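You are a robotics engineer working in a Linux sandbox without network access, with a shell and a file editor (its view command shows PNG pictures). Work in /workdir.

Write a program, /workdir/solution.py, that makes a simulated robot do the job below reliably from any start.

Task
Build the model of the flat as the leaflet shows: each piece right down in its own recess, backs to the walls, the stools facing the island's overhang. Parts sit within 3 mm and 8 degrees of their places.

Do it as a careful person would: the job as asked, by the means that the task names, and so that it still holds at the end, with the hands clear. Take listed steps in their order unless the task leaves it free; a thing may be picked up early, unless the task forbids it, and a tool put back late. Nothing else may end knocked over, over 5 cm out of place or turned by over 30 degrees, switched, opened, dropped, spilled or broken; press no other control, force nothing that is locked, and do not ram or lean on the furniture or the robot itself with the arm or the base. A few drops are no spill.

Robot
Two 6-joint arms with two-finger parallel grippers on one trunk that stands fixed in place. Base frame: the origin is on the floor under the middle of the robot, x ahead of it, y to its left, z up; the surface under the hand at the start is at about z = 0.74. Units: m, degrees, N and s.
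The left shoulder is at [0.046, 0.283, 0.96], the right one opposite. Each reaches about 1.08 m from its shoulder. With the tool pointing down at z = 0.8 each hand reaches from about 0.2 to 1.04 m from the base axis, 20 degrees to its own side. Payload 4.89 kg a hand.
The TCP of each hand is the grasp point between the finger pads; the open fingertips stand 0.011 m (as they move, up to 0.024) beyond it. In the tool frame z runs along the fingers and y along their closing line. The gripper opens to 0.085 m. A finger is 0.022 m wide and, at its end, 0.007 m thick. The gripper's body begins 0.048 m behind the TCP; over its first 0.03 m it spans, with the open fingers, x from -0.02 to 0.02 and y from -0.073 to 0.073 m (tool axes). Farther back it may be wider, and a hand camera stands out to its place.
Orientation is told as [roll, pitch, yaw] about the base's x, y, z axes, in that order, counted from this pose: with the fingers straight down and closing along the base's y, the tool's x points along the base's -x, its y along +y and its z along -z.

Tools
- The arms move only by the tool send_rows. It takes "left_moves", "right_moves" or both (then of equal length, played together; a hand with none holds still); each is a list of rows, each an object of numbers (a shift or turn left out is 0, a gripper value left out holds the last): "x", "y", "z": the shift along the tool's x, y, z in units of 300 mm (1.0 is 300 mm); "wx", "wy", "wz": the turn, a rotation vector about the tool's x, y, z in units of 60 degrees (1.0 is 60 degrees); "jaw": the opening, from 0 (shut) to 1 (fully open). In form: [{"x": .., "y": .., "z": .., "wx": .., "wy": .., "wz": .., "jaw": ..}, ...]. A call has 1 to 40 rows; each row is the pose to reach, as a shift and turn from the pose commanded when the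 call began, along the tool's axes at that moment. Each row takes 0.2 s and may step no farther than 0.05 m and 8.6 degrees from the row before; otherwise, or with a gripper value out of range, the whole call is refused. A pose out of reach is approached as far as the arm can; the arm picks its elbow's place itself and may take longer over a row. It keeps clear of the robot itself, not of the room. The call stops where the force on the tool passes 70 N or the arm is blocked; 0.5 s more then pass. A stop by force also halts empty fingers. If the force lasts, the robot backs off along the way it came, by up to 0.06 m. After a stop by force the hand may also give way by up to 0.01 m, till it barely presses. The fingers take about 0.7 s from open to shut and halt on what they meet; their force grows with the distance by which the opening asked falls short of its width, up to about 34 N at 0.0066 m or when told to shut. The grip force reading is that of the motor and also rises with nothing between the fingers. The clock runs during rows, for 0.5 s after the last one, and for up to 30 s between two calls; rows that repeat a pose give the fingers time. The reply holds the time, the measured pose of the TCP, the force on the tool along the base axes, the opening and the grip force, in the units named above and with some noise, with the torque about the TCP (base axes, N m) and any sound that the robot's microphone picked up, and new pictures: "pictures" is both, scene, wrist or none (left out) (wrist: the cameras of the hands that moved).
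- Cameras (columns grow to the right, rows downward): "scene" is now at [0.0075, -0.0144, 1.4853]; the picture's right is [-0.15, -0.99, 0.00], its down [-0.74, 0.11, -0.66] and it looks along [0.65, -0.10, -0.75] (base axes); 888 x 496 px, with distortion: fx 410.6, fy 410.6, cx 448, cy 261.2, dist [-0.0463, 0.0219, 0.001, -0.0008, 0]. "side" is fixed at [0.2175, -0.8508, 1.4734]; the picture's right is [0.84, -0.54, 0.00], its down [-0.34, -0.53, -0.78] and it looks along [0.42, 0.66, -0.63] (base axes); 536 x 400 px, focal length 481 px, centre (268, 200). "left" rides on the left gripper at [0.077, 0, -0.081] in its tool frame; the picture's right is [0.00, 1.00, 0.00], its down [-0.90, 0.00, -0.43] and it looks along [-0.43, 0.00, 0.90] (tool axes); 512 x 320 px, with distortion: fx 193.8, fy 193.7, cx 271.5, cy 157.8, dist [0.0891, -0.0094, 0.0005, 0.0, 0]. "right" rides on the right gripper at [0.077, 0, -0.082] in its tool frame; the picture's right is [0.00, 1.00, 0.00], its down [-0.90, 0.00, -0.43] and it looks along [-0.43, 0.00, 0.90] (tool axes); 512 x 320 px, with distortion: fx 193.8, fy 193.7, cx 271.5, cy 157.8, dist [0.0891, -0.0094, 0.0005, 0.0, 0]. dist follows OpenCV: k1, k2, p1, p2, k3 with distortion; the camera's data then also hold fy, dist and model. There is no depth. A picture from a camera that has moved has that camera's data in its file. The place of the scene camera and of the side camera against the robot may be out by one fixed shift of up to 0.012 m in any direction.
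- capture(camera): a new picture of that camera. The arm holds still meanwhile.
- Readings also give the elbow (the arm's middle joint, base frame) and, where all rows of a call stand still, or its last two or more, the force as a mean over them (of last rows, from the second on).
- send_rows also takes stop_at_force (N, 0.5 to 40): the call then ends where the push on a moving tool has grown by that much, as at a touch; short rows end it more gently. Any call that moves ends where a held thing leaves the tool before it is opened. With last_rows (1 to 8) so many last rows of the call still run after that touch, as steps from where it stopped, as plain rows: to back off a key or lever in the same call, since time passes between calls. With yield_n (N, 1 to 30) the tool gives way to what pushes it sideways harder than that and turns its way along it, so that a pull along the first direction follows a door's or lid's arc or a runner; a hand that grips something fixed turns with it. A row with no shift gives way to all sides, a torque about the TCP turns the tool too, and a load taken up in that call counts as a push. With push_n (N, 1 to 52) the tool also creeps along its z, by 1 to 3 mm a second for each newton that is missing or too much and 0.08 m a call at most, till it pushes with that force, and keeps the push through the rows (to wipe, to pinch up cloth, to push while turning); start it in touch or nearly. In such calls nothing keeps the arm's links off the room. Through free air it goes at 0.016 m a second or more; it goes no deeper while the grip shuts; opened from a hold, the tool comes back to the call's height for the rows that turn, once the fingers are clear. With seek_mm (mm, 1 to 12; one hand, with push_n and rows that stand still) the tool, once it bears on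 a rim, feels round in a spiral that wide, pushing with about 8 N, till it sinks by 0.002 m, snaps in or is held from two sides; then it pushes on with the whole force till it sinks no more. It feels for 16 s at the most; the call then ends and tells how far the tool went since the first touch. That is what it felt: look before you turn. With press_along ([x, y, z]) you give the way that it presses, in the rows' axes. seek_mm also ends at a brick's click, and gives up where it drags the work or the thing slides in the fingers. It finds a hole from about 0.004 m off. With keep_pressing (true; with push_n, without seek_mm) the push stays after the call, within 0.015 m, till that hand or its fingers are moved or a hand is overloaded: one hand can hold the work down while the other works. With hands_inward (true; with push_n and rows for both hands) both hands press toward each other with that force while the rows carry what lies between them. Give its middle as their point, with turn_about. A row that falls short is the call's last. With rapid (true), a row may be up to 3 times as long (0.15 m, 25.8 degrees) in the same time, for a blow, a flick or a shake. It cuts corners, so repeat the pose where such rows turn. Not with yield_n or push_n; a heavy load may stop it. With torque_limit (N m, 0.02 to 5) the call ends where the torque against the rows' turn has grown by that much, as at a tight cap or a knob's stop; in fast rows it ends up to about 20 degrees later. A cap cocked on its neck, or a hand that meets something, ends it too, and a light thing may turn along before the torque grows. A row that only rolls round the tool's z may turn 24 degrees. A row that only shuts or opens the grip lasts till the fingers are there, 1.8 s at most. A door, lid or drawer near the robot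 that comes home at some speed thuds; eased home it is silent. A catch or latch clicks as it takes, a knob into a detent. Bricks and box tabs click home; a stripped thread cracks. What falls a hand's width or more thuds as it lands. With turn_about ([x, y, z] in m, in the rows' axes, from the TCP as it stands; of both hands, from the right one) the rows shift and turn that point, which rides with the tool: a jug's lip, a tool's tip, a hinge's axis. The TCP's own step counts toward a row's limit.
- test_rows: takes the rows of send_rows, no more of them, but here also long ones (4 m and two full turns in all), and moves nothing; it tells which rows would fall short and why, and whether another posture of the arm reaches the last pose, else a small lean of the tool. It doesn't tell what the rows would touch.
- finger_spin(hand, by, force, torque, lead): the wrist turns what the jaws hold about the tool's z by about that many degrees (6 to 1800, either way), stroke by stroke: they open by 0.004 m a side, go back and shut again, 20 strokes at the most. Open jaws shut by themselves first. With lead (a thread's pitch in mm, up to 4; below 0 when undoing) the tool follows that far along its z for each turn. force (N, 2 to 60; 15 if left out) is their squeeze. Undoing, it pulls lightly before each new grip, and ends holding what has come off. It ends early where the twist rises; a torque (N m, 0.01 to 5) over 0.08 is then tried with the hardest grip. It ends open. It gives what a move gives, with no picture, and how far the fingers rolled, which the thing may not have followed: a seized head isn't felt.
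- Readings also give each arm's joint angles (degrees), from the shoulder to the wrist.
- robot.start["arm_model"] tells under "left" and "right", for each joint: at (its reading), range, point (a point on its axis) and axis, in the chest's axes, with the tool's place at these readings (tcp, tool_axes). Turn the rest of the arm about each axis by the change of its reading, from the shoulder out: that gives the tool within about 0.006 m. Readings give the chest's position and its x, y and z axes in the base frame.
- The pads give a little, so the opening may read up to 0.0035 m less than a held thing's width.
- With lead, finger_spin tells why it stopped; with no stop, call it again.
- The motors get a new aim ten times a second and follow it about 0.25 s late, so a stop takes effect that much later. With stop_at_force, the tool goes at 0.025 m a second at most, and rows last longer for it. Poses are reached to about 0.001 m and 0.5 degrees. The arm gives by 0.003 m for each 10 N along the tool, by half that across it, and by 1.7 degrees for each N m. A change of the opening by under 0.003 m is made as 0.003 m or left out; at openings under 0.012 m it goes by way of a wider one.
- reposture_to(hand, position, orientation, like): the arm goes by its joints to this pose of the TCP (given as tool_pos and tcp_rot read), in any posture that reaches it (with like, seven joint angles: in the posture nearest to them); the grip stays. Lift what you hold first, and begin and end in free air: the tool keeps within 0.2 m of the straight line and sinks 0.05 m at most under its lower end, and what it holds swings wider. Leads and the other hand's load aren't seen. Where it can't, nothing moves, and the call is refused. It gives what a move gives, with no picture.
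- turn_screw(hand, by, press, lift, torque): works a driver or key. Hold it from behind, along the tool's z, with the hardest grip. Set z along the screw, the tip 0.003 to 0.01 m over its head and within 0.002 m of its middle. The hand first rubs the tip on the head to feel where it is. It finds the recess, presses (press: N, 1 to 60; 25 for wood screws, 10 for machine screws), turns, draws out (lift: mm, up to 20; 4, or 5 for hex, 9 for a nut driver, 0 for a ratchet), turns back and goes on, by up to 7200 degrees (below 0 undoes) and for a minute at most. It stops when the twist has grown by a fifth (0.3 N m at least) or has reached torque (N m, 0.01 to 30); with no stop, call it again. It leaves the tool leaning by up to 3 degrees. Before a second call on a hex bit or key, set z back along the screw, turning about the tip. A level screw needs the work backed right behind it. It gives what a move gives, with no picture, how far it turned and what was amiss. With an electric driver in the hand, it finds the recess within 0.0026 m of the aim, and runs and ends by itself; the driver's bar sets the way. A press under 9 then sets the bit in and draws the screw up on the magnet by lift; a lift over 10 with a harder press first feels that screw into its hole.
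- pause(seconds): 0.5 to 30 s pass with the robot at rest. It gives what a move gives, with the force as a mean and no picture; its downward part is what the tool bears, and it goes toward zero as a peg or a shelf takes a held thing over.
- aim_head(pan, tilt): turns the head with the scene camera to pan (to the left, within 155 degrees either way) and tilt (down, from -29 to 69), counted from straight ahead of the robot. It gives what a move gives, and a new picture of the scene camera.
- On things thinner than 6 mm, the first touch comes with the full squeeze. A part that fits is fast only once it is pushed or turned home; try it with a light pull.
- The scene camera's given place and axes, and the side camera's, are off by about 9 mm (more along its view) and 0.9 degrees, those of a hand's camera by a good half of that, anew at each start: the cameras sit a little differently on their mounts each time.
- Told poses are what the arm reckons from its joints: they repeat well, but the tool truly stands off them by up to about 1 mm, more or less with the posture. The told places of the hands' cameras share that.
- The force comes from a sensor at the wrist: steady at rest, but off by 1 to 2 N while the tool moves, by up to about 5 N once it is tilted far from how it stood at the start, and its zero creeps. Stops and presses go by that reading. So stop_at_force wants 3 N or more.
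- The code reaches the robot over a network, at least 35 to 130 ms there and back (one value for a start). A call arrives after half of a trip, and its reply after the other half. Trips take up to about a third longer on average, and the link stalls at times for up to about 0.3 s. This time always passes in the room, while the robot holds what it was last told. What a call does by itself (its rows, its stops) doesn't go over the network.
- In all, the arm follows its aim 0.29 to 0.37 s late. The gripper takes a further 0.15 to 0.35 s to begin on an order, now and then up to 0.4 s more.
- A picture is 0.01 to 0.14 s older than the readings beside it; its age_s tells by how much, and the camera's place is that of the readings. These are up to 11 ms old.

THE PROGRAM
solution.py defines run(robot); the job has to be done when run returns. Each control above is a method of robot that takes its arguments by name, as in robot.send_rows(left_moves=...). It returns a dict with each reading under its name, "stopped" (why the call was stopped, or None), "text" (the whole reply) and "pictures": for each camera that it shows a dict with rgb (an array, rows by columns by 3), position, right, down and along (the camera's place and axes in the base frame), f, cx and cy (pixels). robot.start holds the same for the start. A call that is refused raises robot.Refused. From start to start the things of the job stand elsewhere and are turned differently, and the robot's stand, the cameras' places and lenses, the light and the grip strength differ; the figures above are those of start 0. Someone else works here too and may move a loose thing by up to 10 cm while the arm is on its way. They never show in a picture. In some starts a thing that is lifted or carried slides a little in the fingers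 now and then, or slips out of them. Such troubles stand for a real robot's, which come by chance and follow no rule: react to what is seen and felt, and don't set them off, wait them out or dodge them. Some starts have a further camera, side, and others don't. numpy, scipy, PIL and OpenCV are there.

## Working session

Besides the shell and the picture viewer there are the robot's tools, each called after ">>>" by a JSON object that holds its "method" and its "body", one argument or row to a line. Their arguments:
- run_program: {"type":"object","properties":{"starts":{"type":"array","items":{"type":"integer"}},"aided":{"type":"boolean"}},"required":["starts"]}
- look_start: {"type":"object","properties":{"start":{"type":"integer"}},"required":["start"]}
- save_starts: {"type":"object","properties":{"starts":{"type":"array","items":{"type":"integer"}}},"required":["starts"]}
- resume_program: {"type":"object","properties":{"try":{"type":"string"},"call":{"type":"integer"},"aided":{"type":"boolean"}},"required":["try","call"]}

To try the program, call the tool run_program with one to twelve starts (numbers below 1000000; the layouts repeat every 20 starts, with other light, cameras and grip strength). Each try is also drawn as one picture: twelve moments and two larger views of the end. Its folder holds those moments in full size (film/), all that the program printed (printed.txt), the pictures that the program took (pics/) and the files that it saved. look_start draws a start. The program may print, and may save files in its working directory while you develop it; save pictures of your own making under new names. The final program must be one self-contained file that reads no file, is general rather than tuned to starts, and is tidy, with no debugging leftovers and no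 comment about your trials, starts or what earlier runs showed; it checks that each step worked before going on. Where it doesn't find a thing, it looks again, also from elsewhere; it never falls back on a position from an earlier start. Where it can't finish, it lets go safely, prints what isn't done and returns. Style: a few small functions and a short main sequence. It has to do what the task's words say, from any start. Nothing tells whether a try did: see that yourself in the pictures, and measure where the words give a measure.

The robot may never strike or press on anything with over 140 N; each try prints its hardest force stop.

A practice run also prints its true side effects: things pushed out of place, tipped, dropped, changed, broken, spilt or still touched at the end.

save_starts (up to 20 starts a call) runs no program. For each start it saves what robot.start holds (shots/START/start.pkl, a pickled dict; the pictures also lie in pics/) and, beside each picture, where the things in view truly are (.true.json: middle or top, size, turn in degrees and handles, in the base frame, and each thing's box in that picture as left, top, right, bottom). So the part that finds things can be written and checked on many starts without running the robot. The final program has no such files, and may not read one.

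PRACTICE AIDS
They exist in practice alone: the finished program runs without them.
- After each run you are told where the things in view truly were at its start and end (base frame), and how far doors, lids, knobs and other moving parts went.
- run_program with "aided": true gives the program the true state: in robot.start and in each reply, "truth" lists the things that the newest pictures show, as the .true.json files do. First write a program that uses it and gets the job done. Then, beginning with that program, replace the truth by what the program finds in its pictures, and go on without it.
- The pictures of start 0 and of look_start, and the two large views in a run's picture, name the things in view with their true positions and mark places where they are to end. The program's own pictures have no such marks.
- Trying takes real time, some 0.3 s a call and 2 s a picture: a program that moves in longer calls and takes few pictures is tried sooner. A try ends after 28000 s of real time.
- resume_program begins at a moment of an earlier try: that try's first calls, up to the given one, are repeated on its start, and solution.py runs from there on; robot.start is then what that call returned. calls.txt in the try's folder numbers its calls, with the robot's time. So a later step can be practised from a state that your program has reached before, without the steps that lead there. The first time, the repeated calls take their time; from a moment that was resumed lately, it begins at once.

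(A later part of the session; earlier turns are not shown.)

```bash
cd /workdir; cat src/c_a_vision.py
```

```text
# ---------------------------------------------------------------- measuring in pictures

PADS = frame(z=-12)


class View:
    """A picture with its camera. The mount corrects the camera's told place; covers are bodies that ride with it."""

    def __init__(self, picture, mount=np.eye(4)):
        self.rgb = picture["rgb"].astype(np.float32)
        self.told = np.eye(4)
        self.told[:3, :3] = Rotation.from_matrix(np.array([picture[k] for k in ("right", "down", "along")]).T).as_matrix()
        self.told[:3, 3] = 1000 * np.array(picture["position"])
        self.pose, self.hand, self.covers = self.told @ mount, None, []
        self.focal = np.array([picture["f"], picture.get("fy", picture["f"])])
        self.centre = np.array([picture["cx"], picture["cy"]])
        self.dist = np.array(picture.get("dist", np.zeros(5)), float)

    def pixels(self, points):
        """Projects points given in the camera's frame."""
        k1, k2, p1, p2, k3 = self.dist
        depth = np.maximum(points[..., 2], 1e-3)
        x, y = points[..., 0] / depth, points[..., 1] / depth
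        r = np.minimum(x * x + y * y, 4.0)
        g = 1 + r * (k1 + r * (k2 + r * k3))
        bent = np.stack([x * g + 2 * p1 * x * y + p2 * (r + 2 * x * x), y * g + p1 * (r + 2 * y * y) + 2 * p2 * x * y], -1)
        return bent * self.focal + self.centre

    def shows(self, points, others=()):
        """Tells which points lie in the picture and behind none of the other bodies."""
        uv = self.pixels(carry(inv(self.pose), points))
        seen = ((uv >= 3) & (uv <= np.array(self.rgb.shape[1::-1]) - 4)).all(1)
        for shape, pose in [*self.covers, *others]:
            if seen.any():
                seen[seen] = ~shape.hides(carry(inv(pose), points[seen]), (inv(pose) @ self.pose)[:3, 3], 1.0)
        return seen

    def edges(self, shape, pose, others=()):
        """The shape's edge samples that show: their points, pixels, stretches in pixels, and which are creases."""
        local = inv(self.pose) @ pose
        at, along, crease = shape.outline(inv(local)[:3, 3])
        seen = self.shows(carry(pose, at), others)
        uv = self.pixels(carry(local, at[seen]))
        return at[seen], uv, self.pixels(carry(local, (at + along)[seen])) - uv, crease[seen]


def sample(image, uv, method=cv2.INTER_LINEAR):
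    uv = uv.astype(np.float32)
    return cv2.remap(image, uv[..., 0], uv[..., 1], method, borderMode=cv2.BORDER_REPLICATE)


def match_edges(view, shape, pose, reach, others=()):
    """Finds for each edge sample the picture's edge within reach: points, pixels found, normals and weights."""
    at, uv, run, crease = view.edges(shape, pose, others)
    if not len(at):
        return at, uv, run, np.zeros(0), np.zeros(0)
    tangent = unit(run)
    normal = tangent[:, ::-1] * [-1, 1]
    steps = np.arange(-reach - 1, reach + 1.01, 0.25)
    profile = sum(sample(view.rgb, (uv + shift * tangent)[:, None] + steps[:, None] * normal[:, None], cv2.INTER_CUBIC) for shift in (-0.8, 0, 0.8)) / 3
    slope = norm(profile[:, 6:] - profile[:, :-6], axis=2)
    before, here, after, steps = slope[:, :-2], slope[:, 1:-1], slope[:, 2:], steps[4:-4]
    merit = np.where((here >= before) & (here > after), here * np.exp(-0.5 * (steps / reach) ** 2), 0)
    pick = np.arange(len(at)), merit.argmax(1)
    a, b, c = before[pick], here[pick], after[pick]
    offset = steps[pick[1]] + 0.125 * (a - c) / np.minimum(a - 2 * b + c, -1e-6)
    length = np.minimum(norm(run, axis=1) / 2, 1) * np.where(crease, 0.4, 1)
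    return at, uv + np.clip(offset, -reach, reach)[:, None] * normal, normal, length * (merit[pick] > 0) * np.clip((b - 8) / 30, 0, 1), length


def settle(views, matches, placings, x, spread, tolerance):
    """Robust Gauss-Newton steps on x, where placings(x) gives the body's pose in each camera. Returns x and the share of edges that agree."""
    def misses(x):
        return np.concatenate([((view.pixels(carry(local, m[0])) - m[1]) * m[2]).sum(1) for view, m, local in zip(views, matches, placings(x))])
    weight, length = (np.concatenate([m[i] for m in matches]) for i in (3, 4))
    for _ in range(3):
        miss = misses(x)
        slope = np.array([(misses(x + d) - miss) / 0.01 for d in 0.01 * np.eye(len(x))]).T
        w = weight / (1 + (miss / tolerance) ** 2)
        x = x - np.linalg.solve(slope.T @ (w[:, None] * slope) + np.diag(1 / np.square(spread)), slope.T @ (w * miss) + x / np.square(spread))
    return x, length[(np.abs(misses(x)) < 0.7) & (weight > 0)].sum() / (length.sum() + 3)


def fit(views, shape, pose, spread, reaches=(3, 2, 1.25, 1.25), others=()):
    """Draws a pose onto the pictures' edges. Spread tells how loose each of its six coordinates is."""
    x = np.zeros(6)
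    for reach in reaches:
        matches = [match_edges(view, shape, pose @ frame(*x), reach, others) for view in views]
        x, agree = settle(views, matches, lambda x: [inv(view.pose) @ pose @ frame(*x) for view in views], x, spread, reach / 3)
    return pose @ frame(*x), agree


def edge_strength(view, uv, tangent):
    """How clearly the picture has an edge along the tangent at these pixels, from 0 to 1."""
    shade = cv2.GaussianBlur(np.log(view.rgb + 25), (0, 0), 0.6)
    du, dv = (sample(cv2.Sobel(shade, -1, *order, scale=1 / 8), uv) for order in ((1, 0), (0, 1)))
    edge = np.maximum(norm(dv * tangent[:, :1] - du * tangent[:, 1:], axis=2) - norm(du * tangent[:, :1] + dv * tangent[:, 1:], axis=2), 0)
    return edge / (edge + 0.04)


def best_slide(view, points, score, moves):
    """Of these moves between the finger pads, the one after which the points' pixels score best; small moves are preferred."""
    uv = view.pixels(carry(inv(view.pose) @ view.hand @ PADS @ frame(*moves.T), points))
    merit = score(uv) - np.abs(moves) @ [0.02, 0, 0.005, 0, 0.005, 0.002]
    return moves[merit.argmax()], merit.max()


class Tracing:
    """A held piece's edges just as the picture taken at the grasp shows them, in the frame of the finger pads."""

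    def __init__(self, view, shape, held):
        local = inv(view.pose) @ view.hand @ held
        at, found, normal, weight, length = match_edges(view, shape, view.hand @ held, 1.5)
        clear = weight > 0.3 * length
        at, found, normal, weight = carry(local, at[clear]), found[clear], normal[clear], weight[clear]
        scale = at[:, 2:] / view.focal[0] * [1, 1, 0]
        at += np.insert(found - view.pixels(at), 2, 0, 1) * scale
        self.tangent, self.weight, back = normal[:, ::-1] * [1, -1], weight, inv(view.hand @ PADS) @ view.pose
        self.at, self.along = carry(back, at), (2 * weight[:, None] * np.insert(self.tangent, 2, 0, 1) * scale) @ back[:3, :3].T

    def outline(self, eye):
        return self.at, self.along, np.zeros(len(self.at), bool)


def fit_held(grasp, view, piece, held, others):
    """Measures furniture that may have slid and swung between the fingers since the grasp. A table, held by its round top, may also have spun."""
    tracing, pads = Tracing(grasp, piece.shape, held), view.hand @ PADS
    weight = tracing.weight * view.shows(carry(pads, tracing.at), others)

    def score(uv):
        return edge_strength(view, uv, tracing.tangent) @ weight / (weight.sum() + 1)

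    spin = 3 if is_table(piece.kind) else 0.3
    unmoved = fit([view], tracing, pads, [0.01, 0.3, 0.01, 0.01, 0.01, 0.3], (1.25,), others)[1]
    move = best_slide(view, tracing.at, score, grid(span(-2, 2, 1), [0], span(-16, 3, 0.5), [0], span(-14, 14, 1), [0]))[0]
    if is_table(piece.kind):
        move = best_slide(view, tracing.at, score, move + grid([0], [0], span(-1, 1, 0.5), [0], span(-8, 8, 1), span(-40, 40, 2)))[0]
    pose, agree = fit([view], tracing, pads @ frame(*move), [0.2, 0.3, 1, 0.05, 1, spin], (1.5, 1.25), others)
    note("   unmoved", round(unmoved, 2), round(agree, 2), coords(inv(pads) @ pose))
    return (inv(view.hand) @ pose @ inv(PADS) @ held, agree) if agree > unmoved + 0.1 else (held, unmoved)


def wall_end(shape, held):
    """Points at the end of a held wall that faces the camera: across the cap, across the foot, along the cap, and down the end."""
    side = np.sign(held[0, 0])
    across = [[x, y, z] for x, z in ((-1, 80), (0, 0)) for y in (-1.5, 0, 1.5)]
    points = np.array(across + [[x, 0, 80] for x in span(-9, -2, 1)] + [[0, 0, z] for z in range(8, 66, 6)])
    return (points + [shape.high[0], 0, 0]) * [-side, 1, 1]


def fit_held_wall(view, shape, held, lifted=True):
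    """Measures a wall, which the camera sees edge-on, by the end of its grey cap and, once lifted, by its foot against the dark slot."""
    def score(uv):
        def uneven(uv):
            return np.maximum(np.ptp(sample(view.rgb, uv), axis=1).max(1) - 20, 0) / 120

        rise = sample(view.rgb, uv[:, :6] - [0, 0.75], cv2.INTER_CUBIC) - sample(view.rgb, uv[:, :6] + [0, 0.75], cv2.INTER_CUBIC)
        cap, foot = (np.sqrt(np.maximum(step.mean(1).max(1), 0) / 60) for step in (rise[:, :3], -rise[:, 3:]))
        cap -= uneven(uv[:, 6:14])
        return (cap + foot) / 2 - uneven(uv[:, 14:]) if lifted else cap

    moves = grid([0], [0], span(-16, 4, 0.25), [0], span(-12, 12, 0.125), [0]) if lifted else grid(span(-6, 6, 0.1), *[[0]] * 5)
    move, merit = best_slide(view, carry(inv(PADS) @ held, wall_end(shape, held)), score, moves)
    pose = view.hand @ PADS @ frame(*move) @ inv(PADS) @ held
    return inv(view.hand) @ fit([view], shape, pose, [0.01, 0.5, 0.01, 0.2, 0.003, 0.3], (1.25, 1.25))[0], merit
```

```bash
cd /workdir; cat src/c_z_search.py src/d_arm.py
```

```text
# ---------------------------------------------------------------- finding things by their colours

FAR = 2000.0


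def likeness(rgb):
    """How much each pixel looks like each of COLOURS, from 0 to 1."""
    red, green, blue = np.moveaxis(np.log(cv2.GaussianBlur(rgb, (0, 0), 0.6) + 8), 2, 0)
    tone = np.dstack([red - green, blue - green, (red + green + blue) / 3])
    table = (tone[..., 0] < -0.04) & (tone[..., 1] < 0.02) & (tone[..., 0] + tone[..., 1] < -0.18)
    if table.sum() < 200:
        raise Trouble("the table does not show")
    palette = np.float32(list(COLOURS.values()))
    a, b, shade = (tone[..., i, None] - np.median(tone[table, i]) - palette[:, i] for i in range(3))
    a[(a < 0) & (rgb[..., :1] > 247)] = 0  # overexposed red may truly be redder
    misfit = np.square(a / palette[:, 3]) + np.square(b / palette[:, 4]) + np.square(np.maximum(shade / 0.2, -shade / palette[:, 5]))
    return np.float16(1 / (1 + np.square(misfit / 6)))


class Backdrop:
    """A picture without distortion, and how far the table and the known bodies explain its colours."""

    def __init__(self, view, bodies=()):
        size = view.rgb.shape[:2]
        self.pose, self.lens = view.pose, np.r_[np.c_[np.diag(view.focal), view.centre + 0.5], [[0, 0, 1]]]
        self.rays = np.float32(np.dstack([(np.indices(size)[::-1].transpose(1, 2, 0) - view.centre) / view.focal, np.ones(size)]))
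        uv = view.pixels(self.rays)
        self.likeness = likeness(sample(view.rgb, uv))
        self.explained = np.float32(self.likeness[..., 0])
        table = cv2.erode(np.uint8(cv2.blur(self.explained, (3, 3)) > 0.6), np.ones((5, 5)))
        if not table.any():
            raise Trouble("the table does not show")
        self.rim = cv2.convexHull(cv2.findNonZero(table))[:, 0]
        cv2.fillConvexPoly(table, self.rim, 1)
        self.inside = np.pad(((uv > 0) & (uv < np.array(size[::-1]) - 1)).all(2)[1:-1, 1:-1], 1)
        self.depth = np.float32(FAR * self.inside * cv2.dilate(table, np.ones((5, 5))))
        for shape, pose in [*view.covers, *bodies]:
            self.add(shape, pose)

    def draw(self, shape, pose, margin=0.15):
        """The pixels at which a body would show, its depth there, and how much they look like it."""
        back = inv(pose) @ self.pose
        corners = carry(inv(back), grid(*zip(shape.low - margin, shape.high + margin))) @ self.lens.T
        uv = corners[:, :2] / np.maximum(corners[:, 2:], 1)
        (left, top), (right, bottom) = np.clip([uv.min(0), uv.max(0) + 2], 0, self.depth.shape[::-1]).astype(int)
        v, u = grid(range(top, bottom), range(left, right)).astype(int).T
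        entries = FAR * shape.entries(back[:3, 3], carry(back, FAR * self.rays[v, u]), margin)
        colour = np.array([list(COLOURS).index(part[0]) for part in shape.parts])[entries.argmin(1)]
        front = self.inside[v, u] & (entries.min(1) < np.where(self.depth[v, u] > 0, self.depth[v, u], FAR))
        return (v[front], u[front]), entries.min(1)[front], np.float32(self.likeness[v, u, colour][front])

    def add(self, shape, pose):
        """Draws a body in. The leaflet with its drawings explains any colour."""
        paper = shape in (LEAFLET, STAND)
        pixels, depth, like = self.draw(shape, pose, 2 if paper else 0.15)
        self.depth[pixels], self.explained[pixels] = depth, 0.85 * self.likeness[pixels].max(1) if paper else like

    def floor_points(self, rays, height):
        rays, eye = rays @ self.pose[:3, :3].T, self.pose[:3, 3]
        rays = rays[rays[:, 2] < -0.3]
        return eye + rays * (height - eye[2]) / rays[:, 2:]

    def gain(self, shape, poses, stride):
        """For each pose, how many more pixels the shape explains there, and how many it covers."""
        at, colour, shown = (values[..., ::stride] for values in shape.skin)
        local, (rows, columns) = inv(self.pose) @ poses, self.depth.shape
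        x, y, z = np.float32(self.lens @ local[:, :3]).transpose(1, 0, 2) @ at
        z = np.maximum(z, 20)
        pixel = np.clip(y / z, 0, rows - 1).astype(np.int32) * columns + np.clip(x / z, 0, columns - 1).astype(np.int32)
        area = shown[((inv(local)[:, :3, 3] - shape.middle) @ DIRECTIONS.T).argmax(1)] * (z - 2 < self.depth.take(pixel)) / z ** 2
        gain = area * (self.likeness.take(pixel * len(COLOURS) + colour) - self.explained.take(pixel))
        return np.array([gain.sum(1), area.sum(1)]) * stride * self.lens[0, 0] ** 2

    def spots(self, shape, height, step):
        """Grid cells at this height that lie behind unexplained pixels of the shape's colours."""
        like = self.likeness[..., np.unique(shape.skin[1])].max(2) - self.explained
        rays = self.rays[cv2.erode(np.uint8((like > 0.4) & (self.depth > 160)), np.ones((2, 2))) > 0]
        return np.unique(np.rint(self.floor_points(rays, height)[:, :2] / step), axis=0)


def gains(backdrops, shape, poses, stride=1):
    return np.hstack([sum(backdrop.gain(shape, part, stride) for backdrop in backdrops) for part in np.array_split(poses, 1 + len(poses) // (100 * stride))])


def nudged(shape, poses, moves):
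    """The poses after shifts and turns about the shape's middle, along the base frame's axes."""
    middle = frame(*carry(poses, shape.middle).T)
    return middle @ frame(*moves.T) @ inv(middle) @ poses


def climb(backdrops, shape, poses, spread, keep=16, rounds=8):
    """Improves the most promising poses by ever smaller random steps. Returns the best, its gain and the gain's share of its area."""
    if len(poses) > 200:
        poses = poses[np.argsort(-gains(backdrops, shape, poses, 7)[0])[:200]]
    merit = gains(backdrops, shape, poses)[0]
    for scale, count in zip(np.geomspace(1, 0.12, rounds), np.geomspace(keep, 2, rounds)):
        trials = np.repeat(poses[np.argsort(-merit)[:round(count)]], 24, 0)
        trials = nudged(shape, trials, RANDOM.normal(size=(len(trials), 6)) * spread * scale * (np.arange(len(trials))[:, None] % 24 > 0))
        gain, area = gains(backdrops, shape, trials)
        best = gain.reshape(-1, 24).argmax(1) + np.arange(0, len(trials), 24)
        poses, merit = trials[best], gain[best]
    return trials[gain.argmax()], gain.max(), gain.max() / (area[gain.argmax()] + 10)


def scatter(backdrops, shape, stance, count):
    """Poses as in the stance, turned every way, at the places where the pictures show something of the shape's colours."""
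    step, middle = 3 + norm(shape.high[:2] - shape.low[:2]) / 18, carry(stance, shape.middle)
    cells, votes = np.unique(np.vstack([backdrop.spots(shape, middle[2], step) for backdrop in backdrops]), axis=0, return_counts=True)
    x, y = np.repeat(step * cells[np.argsort(-votes * RANDOM.uniform(size=len(votes)))[:count]] if len(cells) else np.zeros((1, 2)), 10, 0).T
    return frame(x, y, 0, 0, 0, 36 * (np.arange(len(x)) + RANDOM.uniform(size=len(x)))) @ frame(*-middle[:2]) @ stance, step


def turned(shape, pose, step):
    """The pose turned about the upright through the shape's middle, in steps all the way round."""
    return nudged(shape, pose, grid([0], [0], [0], [0], [0], range(0, 360, step)))


def flipped(shape, pose):
    """The poses in which the shape fills about the same space another way round."""
    size, turns = shape.high - shape.low, frame(0, 0, 0, *Rotation.create_group("O").as_euler("xyz", degrees=True).T)
    alike = np.abs(np.abs(turns[:, :3, :3]) @ size - size).max(1) < 17
    return pose @ frame(*shape.middle) @ turns[alike] @ frame(*-shape.middle)


def seek(backdrops, shape, stance=frame(z=TABLE_Z)):
    """Searches the pictures for a shape that stands as in the stance."""
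    poses, step = scatter(backdrops, shape, stance, 700)
    pose = climb(backdrops, shape, poses, [step, step, 0, 0, 0, 10])[0]
    return climb(backdrops, shape, turned(shape, pose, 90), [step / 2, step / 2, 0, 0, 0, 5], 4)


def fit_mount(views, base):
    """Finds the error of a hand camera's mount together with the base's pose."""
    def placings(x):
        return [inv(view.told @ frame(*x[:6])) @ base @ frame(*x[6:]) for view in views]

    matches, x = [], np.zeros(12)
    for view in views:
        pose = climb([Backdrop(view)], BOARD, base @ frame(*grid(span(-40, 40, 8), span(-40, 40, 8), [-8, 0, 8], [0], [0], [-3, 0, 3]).T), [4, 4, 4, 0.5, 0.5, 1], rounds=12)[0]
        matches.append(match_edges(view, BASE, fit([view], BASE, pose, [3, 3, 3, 1, 1, 1])[0], 1.25))
    for tolerance in (30, 5, 1, 0.6, 0.4, 0.4):
        x, agree = settle(views, matches, placings, x, [8, 8, 8, 1, 1, 1, 20, 20, 1, 0.01, 0.01, 3], tolerance)
        if tolerance <= 1:
            for view in views:
                view.pose = view.told @ frame(*x[:6])
            matches = [match_edges(view, BASE, base @ frame(*x[6:]), 1.5) for view in views]
    return frame(*x[:6]), base @ frame(*x[6:]), agree


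def fit_leaflet(views, pose, others):
    guesses = nudged(LEAFLET, pose, grid(span(-60, 60, 10), span(-60, 60, 10), [0], [0], [0], [-5, 0, 5]))
    pose = climb([Backdrop(view, others) for view in views], LEAFLET, guesses, [5, 5, 0, 0, 0, 2])[0]
    return fit(views, LEAFLET, pose, [5, 1, 5, 0.2, 0.2, 2], (5, 3, 2, 1.25), others)[0]


def identify(backdrops, sought):
    """Finds things that stand on the table, given as {name: shape}, the clearest first. Returns {name: pose} for those that show."""
    guesses, found = {name: seek(backdrops, shape) for name, shape in sought.items()}, {}
    while guesses:
        name = max(guesses, key=lambda name: guesses[name][1] * guesses[name][2])
        shape, (pose, gain, share) = sought[name], guesses.pop(name)
        note("   found", getattr(name, "kind", "rack"), coords(pose)[[0, 1, 5]].round(), round(gain), round(share, 2))
        if gain < 40 or share < 0.35:
            continue
        found[name] = pose
        for backdrop in backdrops:
            backdrop.add(shape, pose)
        for other, (pose, gain, _) in guesses.items():
            if gains(backdrops, sought[other], pose[None])[0, 0] < 0.9 * gain:
                guesses[other] = seek(backdrops, sought[other])
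    return found


def resting(shape, attitude, height=TABLE_Z):
    """The attitude, raised or lowered so that the shape's lowest corner is at this height."""
    return frame(z=height - carry(attitude, shape.corners)[:, 2].min()) @ attitude


@dataclass
class Sighting:
    pose: np.ndarray
    gain: float
    match: float
    agree: float
    area: float
    prior: float

    def likely(self):
        return self.match > 0.45 and self.agree > 0.3

    def clear(self):
        return self.match > 0.68 and self.agree > 0.6


def likeliest(sightings, bonus=0.0):
    """The sighting that colours and edges bear out best; the first has the bonus."""
    area = max(s.area for s in sightings) + 20
    merits = [s.gain / area + 0.6 * s.agree + s.prior + bonus * (s is sightings[0]) for s in sightings]
    note("      best", *(f"{m:.2f}({s.match:.2f},{s.agree:.2f})" for m, s in zip(merits, sightings)))
    return sightings[int(np.argmax(merits))]


class Inspection:
    """Close pictures of one piece among the other bodies. Trust tells how much a sighting at the expected pose is preferred."""

    def __init__(self, views, shape, others, expected=np.eye(4), trust=0.0):
        self.views, self.shape, self.others, self.expected, self.trust = views, shape, others, expected, trust
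        self.backdrops, self.wall = [Backdrop(view, others) for view in views], shape.high[1] < 5

    def shift(self, pose):
        return norm(carry(pose - self.expected, self.shape.middle))

    def capped(self, pose):
        """From -0.5 to 0.5, how grey the pictures are where the cap of an upright wall would be."""
        like = np.concatenate([backdrop.draw(CAP, pose)[2] for backdrop in self.backdrops])
        return (like - 0.5).sum() / (len(like) + 5) if self.wall and tilt(pose) < 40 else 0.0

    def judge(self, pose, spread, reaches=(2, 1.25, 1.25), prior=0.0):
        """Fits the pose to the edges, and tells how well colours and edges bear it out."""
        pose, agree = fit(self.views, self.shape, pose, spread, reaches, self.others)
        drawn = [(backdrop, *backdrop.draw(self.shape, pose)) for backdrop in self.backdrops]
        like, before = np.hstack([np.array([like, backdrop.explained[pixels]])[:, backdrop.depth[pixels] > 0] for backdrop, pixels, _, like in drawn])
        prior += 0.3 * self.capped(pose) + self.trust * (np.abs(carry(pose - self.expected, self.shape.corners)) < [6, 6, 2]).all()
        return Sighting(pose, (like - before).sum(), like.sum() / (len(like) + 20), agree, len(like), prior)

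    def levelled(self, pose):
        """The poses close to this one in which the piece lies flat on what is under it, the nearest first."""
        axis, heights = pose[:3, np.abs(pose[2, :3]).argmax()], [TABLE_Z]
        turn = Rotation.from_rotvec(unit(np.cross(axis, [0, 0, axis[2]])) * np.arccos(min(1, abs(axis[2]))))
        pose = nudged(self.shape, pose, np.r_[0, 0, 0, turn.as_euler("xyz", degrees=True)])
        for shape, at in self.others:
            if (shape is BOARD or shape in RACKS) and (np.abs(carry(inv(at) @ pose, self.shape.middle)) < shape.high)[:2].all():
                heights = [BASE_Z, BASE_Z - RECESS_DEPTH if shape is BOARD else RACKED_Z][:1 + (tilt(pose) < 1)]
        return sorted((resting(self.shape, pose, height) for height in heights), key=lambda option: abs(option[2, 3] - pose[2, 3]))

    def level(self, pose, reaches=(2, 1.25, 1.25)):
        up = np.abs(pose[2, :3])
        return self.judge(pose, np.r_[0.1 + 2 * (1 - up), 0.02 + 3 * up], reaches, 0.09)

    def flat(self, pose):
        return self.level(climb(self.backdrops, self.shape, pose[None], [4, 4, 0, 0, 0, 6], 2)[0])

    def free(self, pose):
        """Fits all six coordinates. A piece that comes out nearly level and just off a surface is set onto it."""
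        seen = self.judge(climb(self.backdrops, self.shape, pose[None], [3, 3, 3, 6, 6, 6], 3, 12)[0], [2, 2, 2, 3, 3, 3])
        level = self.levelled(seen.pose)[0]
        shift = carry(seen.pose - level, self.shape.corners)
        return self.flat(level) if np.ptp(shift, axis=0).max() < 3.5 and abs(shift[:, 2].mean()) < 6 else seen

    def leaning(self, pose):
        """For a wall, sightings of it tipped about its foot."""
        rolls = (-19, -12, -6, 6, 12, 19) if self.wall else ()
        return [self.judge(pose @ frame(z=9, roll=roll) @ frame(z=-9), [2, 1.5, 1, 3, 1, 1.5], (4, 2.5, 1.5, 1.25)) for roll in rolls]

    def near(self):
        """The best sighting close to the expected pose, or to that pose turned round."""
        guesses = np.vstack([turned(self.shape, level, 90 if self.shape.high[0] < 20 else 180) for level in self.levelled(self.expected)])
        flat = likeliest([self.level(guesses[0], (3, 2, 1.25, 1.25)), *map(self.flat, guesses)], 0.02)
        return likeliest([flat, self.free(flat.pose), self.free(self.expected), *self.leaning(self.expected)])

    def anywhere(self):
        """Searches the whole pictures for the piece in any attitude."""
        found = []
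        for roll, pitch in [(roll, 0) for roll in range(0, 360, 45)] + [(0, 90), (0, -90)]:
            poses = np.vstack([scatter(self.backdrops, self.shape, resting(self.shape, frame(roll=roll, pitch=pitch), z), 250)[0] for z in (TABLE_Z, BASE_Z)])
            pose = climb(self.backdrops, self.shape, poses, [6, 6, 4, 8, 8, 10], 8)[0]
            found += [*map(self.flat, self.levelled(pose)), self.free(pose)]
        first = likeliest(found)
        return likeliest([first, *map(self.free, flipped(self.shape, first.pose)), *self.leaning(first.pose)])

    def right_way_up(self, seen):
        """Tells a wall's cap from its foot: by the colour on top where it stands free, else by the windows or by where the foot was last."""
        options = [self.judge(pose, [0.01] * 6, (1.25,)) for pose in (seen.pose, seen.pose @ frame(z=80, roll=180))]
        upright, inverted = sorted(options, key=lambda option: tilt(option.pose))
        if tilt(upright.pose) < 5 and upright.pose[2, 3] < TABLE_Z + 6:
            note("   grey", round(self.capped(upright.pose), 2))
            return upright if self.capped(upright.pose) > -0.08 else inverted
        return likeliest(sorted(options, key=lambda option: norm((option.pose - self.expected)[:3, 3])), 0.25 if tilt(upright.pose) < 40 else 0.04)

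    def find(self):
        """The best sighting of the piece: near the expected pose or, unless it clearly stands there, anywhere."""
        seen = self.near()
        if not (seen.clear() and self.shift(seen.pose) < 8 and tilt(seen.pose) < 3):
            seen = likeliest([seen, self.anywhere()], 0.04)
        return self.right_way_up(seen) if self.wall else seen
# ---------------------------------------------------------------- the arms

FLIP = np.array([-1.0, 1, -1])
LENS = frame(-77, 0, 81, 0, -25.5, 0)
WRIST = np.array([0, 0, 242.0])
HIGH = 885.0


class Arm:
    """One arm. Its pose is that of the hand's frame, which is the base frame's own when the fingers point down."""

    def __init__(self, robot, side):
        self.robot, self.side, self.sign = robot, side, 1 if side == "left" else -1
        self.shoulder = 1000 * np.add(robot.start["chest position"], robot.start["arm_model"][side]["point"][0])
        self.mount, self.camera, self.bias = None, None, np.zeros(3)
        self.piece, self.held, self.shut_at, self.parked = None, None, None, False
        self.read(robot.start)

    def read(self, reply):
        self.pose = frame(*1000 * np.array(reply[self.side + "_tool_pos"]) + self.bias, *reply[self.side + "_tcp_rot"])
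        self.width = 1000 * reply[self.side + "_gripper_width"]

    def send(self, poses, width=None, **options):
        """One call of the robot. Tells whether it was stopped, and raises Trouble if the held piece is gone."""
        steps = inv(self.pose) @ np.array(poses)
        values = np.c_[FLIP * steps[:, :3, 3] / 300, FLIP * Rotation.from_matrix(steps[:, :3, :3]).as_rotvec(degrees=True) / 60]
        jaw = {} if width is None else {"jaw": float(np.clip(width / 85, 0, 1))}
        rows = [dict(zip(("x", "y", "z", "wx", "wy", "wz"), row), **jaw) for row in values.tolist()]
        try:
            reply = self.robot.send_rows(**{self.side + "_moves": rows}, **options)
        except self.robot.Refused as refusal:
            raise Trouble(f"a move of the {self.side} arm was refused: {refusal}")
        self.read(reply)
        if self.piece and ("left the tool" in (reply["stopped"] or "") or self.width < self.shut_at - 4):
            self.let_fall()
            self.grip(self.shut_at + 12)
            raise Trouble("it slipped out of the fingers")
        return reply["stopped"]

    def let_fall(self):
        self.piece.pose, self.piece = self.pose @ self.held, None

    def posture(self, poses):
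        """The first joint's angle, the last one's, how far the arm is stretched, and the height of the wrist."""
        wrist = carry(poses, WRIST) - self.shoulder
        pan = np.arctan2(wrist[..., 1], wrist[..., 0]) + self.sign * np.arcsin(np.minimum(1, 133.3 / norm(wrist[..., :2], axis=-1)))
        link = unit(np.cross(np.stack([-np.sin(pan), np.cos(pan), 0 * pan], -1), poses[..., :3, 2]))
        twist = np.arctan2(-(link * poses[..., :3, 1]).sum(-1), (link * poses[..., :3, 0]).sum(-1))
        x, y, z = np.moveaxis(wrist - 100 * link, -1, 0)
        return np.degrees(pan), np.degrees(twist), np.hypot(x * np.cos(pan) + y * np.sin(pan), z), z + self.shoulder[2]

    def stretch(self, points):
        return self.posture(frame(points[..., 0], points[..., 1], HIGH))[2]

    def overreach(self, poses):
        """By how much the poses lie outside what the arm reaches with ease."""
        pan, twist, stretch, height = self.posture(poses)
        x, y, _ = np.moveaxis(carry(poses, WRIST), -1, 0)
        near_body = 260 + 0.4 * np.maximum(0, -self.sign * y) - x
        return np.maximum.reduce([0 * pan, np.abs(twist) - 166, stretch - 802, 170 - stretch, 875 - height, near_body, tilt(poses) - 75])

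    def reaches(self, poses, height=HIGH + 20):
        """Tells whether the arm reaches the poses, and reaches them raised to the height, too."""
        return self.overreach(poses) + self.overreach(at_height(poses, np.maximum(poses[..., 2, 3], height))) == 0

    def unwound(self, pose):
        """The pose's coordinates, with the yaw counted so that the last joint stays in range between any two of them."""
        pan, twist = self.posture(pose)[:2]
        values = coords(pose)
        values[5] = pan + twist + wrap(values[5] - pan - twist)
        return values

    def path(self, start, end, stride=45):
        a, b = self.unwound(start), self.unwound(end)
        count = int(np.ceil(max(norm((b - a)[:3]) / stride, norm((b - a)[3:]) / 8, 0.5)))
        return list(frame(*np.linspace(a, b, count + 1)[1:].T))

    def move(self, target, width=None, stride=45, hold=1, **options):
        self.follow(self.path(self.pose, target, stride) + [target] * hold, width, **options)

    def follow(self, poses, width=None, **options):
        """Goes through the poses, in calls that each turn the hand by less than half a turn."""
        while len(poses):
            count = np.argmax(np.r_[np.trace(inv(self.pose) @ poses[:40], axis1=1, axis2=2) < 0.1, True])
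            stopped = self.send(poses[:count], width, **options)
            if stopped:
                raise Trouble(f"the {self.side} arm was stopped: {stopped}")
            miss, poses = coords(inv(poses[count - 1]) @ self.pose), poses[count:]
            if norm(miss[:3]) > 6 or norm(miss[3:]) > 4:
                raise Trouble(f"the {self.side} arm fell short")

    def rise(self, by, stride=15):
        self.move(frame(z=by) @ self.pose, stride=stride, hold=0)

    def back_off(self, by):
        self.move(self.pose @ frame(z=by), stride=15, hold=0)

    def grip(self, width):
        self.send([self.pose], width)

    def look(self):
        view = View(self.robot.capture(camera=self.side)["pictures"][self.side], np.eye(4) if self.mount is None else self.mount)
        if self.mount is not None:
            self.pose = view.told @ inv(self.camera)
        view.hand, view.covers = self.pose, [(Shape(hand_parts(self.width), 50), self.pose)]
        return view

    def align(self, views):
        """Splits the gap between the hand's readings and its camera's told places into a part that turns with the hand and a fixed one."""
        rows = np.vstack([np.c_[view.hand[:3, :3], np.eye(3)] for view in views] + [0.2 * np.eye(6)[3:]])
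        gaps = np.concatenate([(view.told - view.hand)[:3, 3] for view in views] + [np.zeros(3)])
        self.camera = np.eye(4)
        self.camera[:3, 3], bias = np.split(np.linalg.lstsq(rows, gaps, rcond=None)[0], 2)
        self.camera[:3, :3] = Rotation.from_matrix([(inv(view.hand) @ view.told)[:3, :3] for view in views]).mean().as_matrix()
        self.bias = self.bias + bias
        self.pose = frame(*bias) @ self.pose


def aimed_at(point, yaw, pitch, distance):
    """The hand pose whose camera looks at the point."""
    return frame(*point, 0, pitch, yaw) @ frame(*-(LENS @ frame(z=-distance))[:3, 3])


class Ground:
    """A map of how high the bodies on the table stand, each widened by a margin."""
    CORNER, CELL = np.array([0, -1300]), 2

    def __init__(self, bodies, margin):
        height = np.full((700, 1300), TABLE_Z, np.float32)
        for shape, pose in bodies:
            corners = self.cells(carry(pose, shape.corners))
            cells = grid(*(range(low, high + 1) for low, high in zip(corners.min(0), corners.max(0))))
            starts, ends = (carry(inv(pose), np.insert(self.CORNER + self.CELL * (cells + 0.5), 2, z, 1)) for z in (1200, 700))
            np.maximum.at(height, tuple(cells.T), 1200 - 500 * shape.entries(starts, ends, 0.5).min(1))
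        brush = cv2.getStructuringElement(cv2.MORPH_ELLIPSE, [1 + 2 * round(abs(margin) / self.CELL)] * 2)
        self.height = cv2.dilate(height, brush) if margin > 0 else cv2.erode(height, brush)

    def cells(self, points):
        return np.clip(((points[..., :2] - self.CORNER) / self.CELL).astype(int), 0, [699, 1299])

    def gap(self, poses, points):
        """For each pose, the least height of the points over the ground."""
        def gaps(poses):
            at = carry(poses, np.float32(points))
            return (at[..., 2] - self.height[tuple(np.moveaxis(self.cells(at), -1, 0))]).min(-1)

        return in_parts(gaps, np.float32(poses).reshape(-1, 4, 4), 100).reshape(poses.shape[:-2])


def plan_route(arm, target, ground, rim, width):
    """The poses of a way to above the target. A load is kept low and, where that is cheap, over bare table."""
    hand = hand_cloud(width)
    load = carry(arm.held, cloud([(arm.piece.shape.low, arm.piece.shape.high)], 12)) if arm.piece else hand[:1]
    margin, pace = (25, 45) if not arm.piece else (16, 10) if is_wall(arm.piece.kind) else (12, 20)
    points, ends = np.vstack([hand, load]), np.linspace(arm.unwound(arm.pose), arm.unwound(target), 4)

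    def trace(knots, shares, points):
        way = np.maximum(0, 1 - np.abs(shares[:, None] - np.arange(4))) @ knots
        needed = way[..., 2] + margin - ground.gap(frame(*np.moveaxis(way, -1, 0)), points)
        way[..., 2] = needed if arm.piece else np.maximum(needed, np.maximum(way[..., 2], HIGH))
        return way, frame(*np.moveaxis(way, -1, 0))

    def cost(knots):
        way, poses = trace(knots, np.linspace(0, 3, 46), points[::5])
        length = norm(np.diff(way, axis=1), axis=2)
        at = carry(poses, load.mean(0))
        risk = (at[..., 2] - TABLE_Z) / 15 + np.clip(40 - inside(rim, at), 0, 80) / 8 if arm.piece else 0 * at[..., 2]
        return (length * (1 + risk[:, 1:])).sum(1) + 200 * arm.overreach(poses).sum(1)

    knots = ends
    for scale in (1, 0.5, 0.2, 0.1):
        trials = knots + RANDOM.normal(size=(60, 4, 6)) * scale * np.linspace(0, 1, 60)[:, None, None] * np.outer([0, 1, 1, 0], np.r_[220, 220, 0, 0, 0, 0.7 * abs(ends[3, 5] - ends[0, 5])])
        trials[..., 5] = np.clip(trials[..., 5], *sorted(ends[[0, 3], 5]))
        knots = trials[cost(trials).argmin()]
    way, poses = trace(knots, np.linspace(0, 3, 400), points)
    steps = np.abs(np.diff(way, axis=0))
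    sweep = norm(np.diff(carry(poses, load[::7])[..., :2], axis=0), axis=2).max(1)
    rows = np.r_[0, np.cumsum(np.maximum.reduce([sweep / pace, norm(steps[:, :2], axis=1) / 42, norm(steps[:, 3:], axis=1) / 7.5]))]
    marks = np.r_[0, np.flatnonzero(np.diff(rows.astype(int))), 399]
    way[marks, 2] = [way[before:after + 1, 2].max() for before, after in zip(np.r_[0, marks[:-1]], np.r_[marks[1:], 399])]
    stations = [arm.pose, *frame(*way[marks].T)]
    return [pose for a, b in zip(stations, stations[1:]) for pose in arm.path(a, b, 25 if arm.piece else 48)]


def inside(rim, points):
    """How far the points lie inside the table's rim."""
    sides = ConvexHull(rim[:, :2]).equations
    return -(points[..., :2] @ sides[:, :2].T + sides[:, 2]).max(-1)
```

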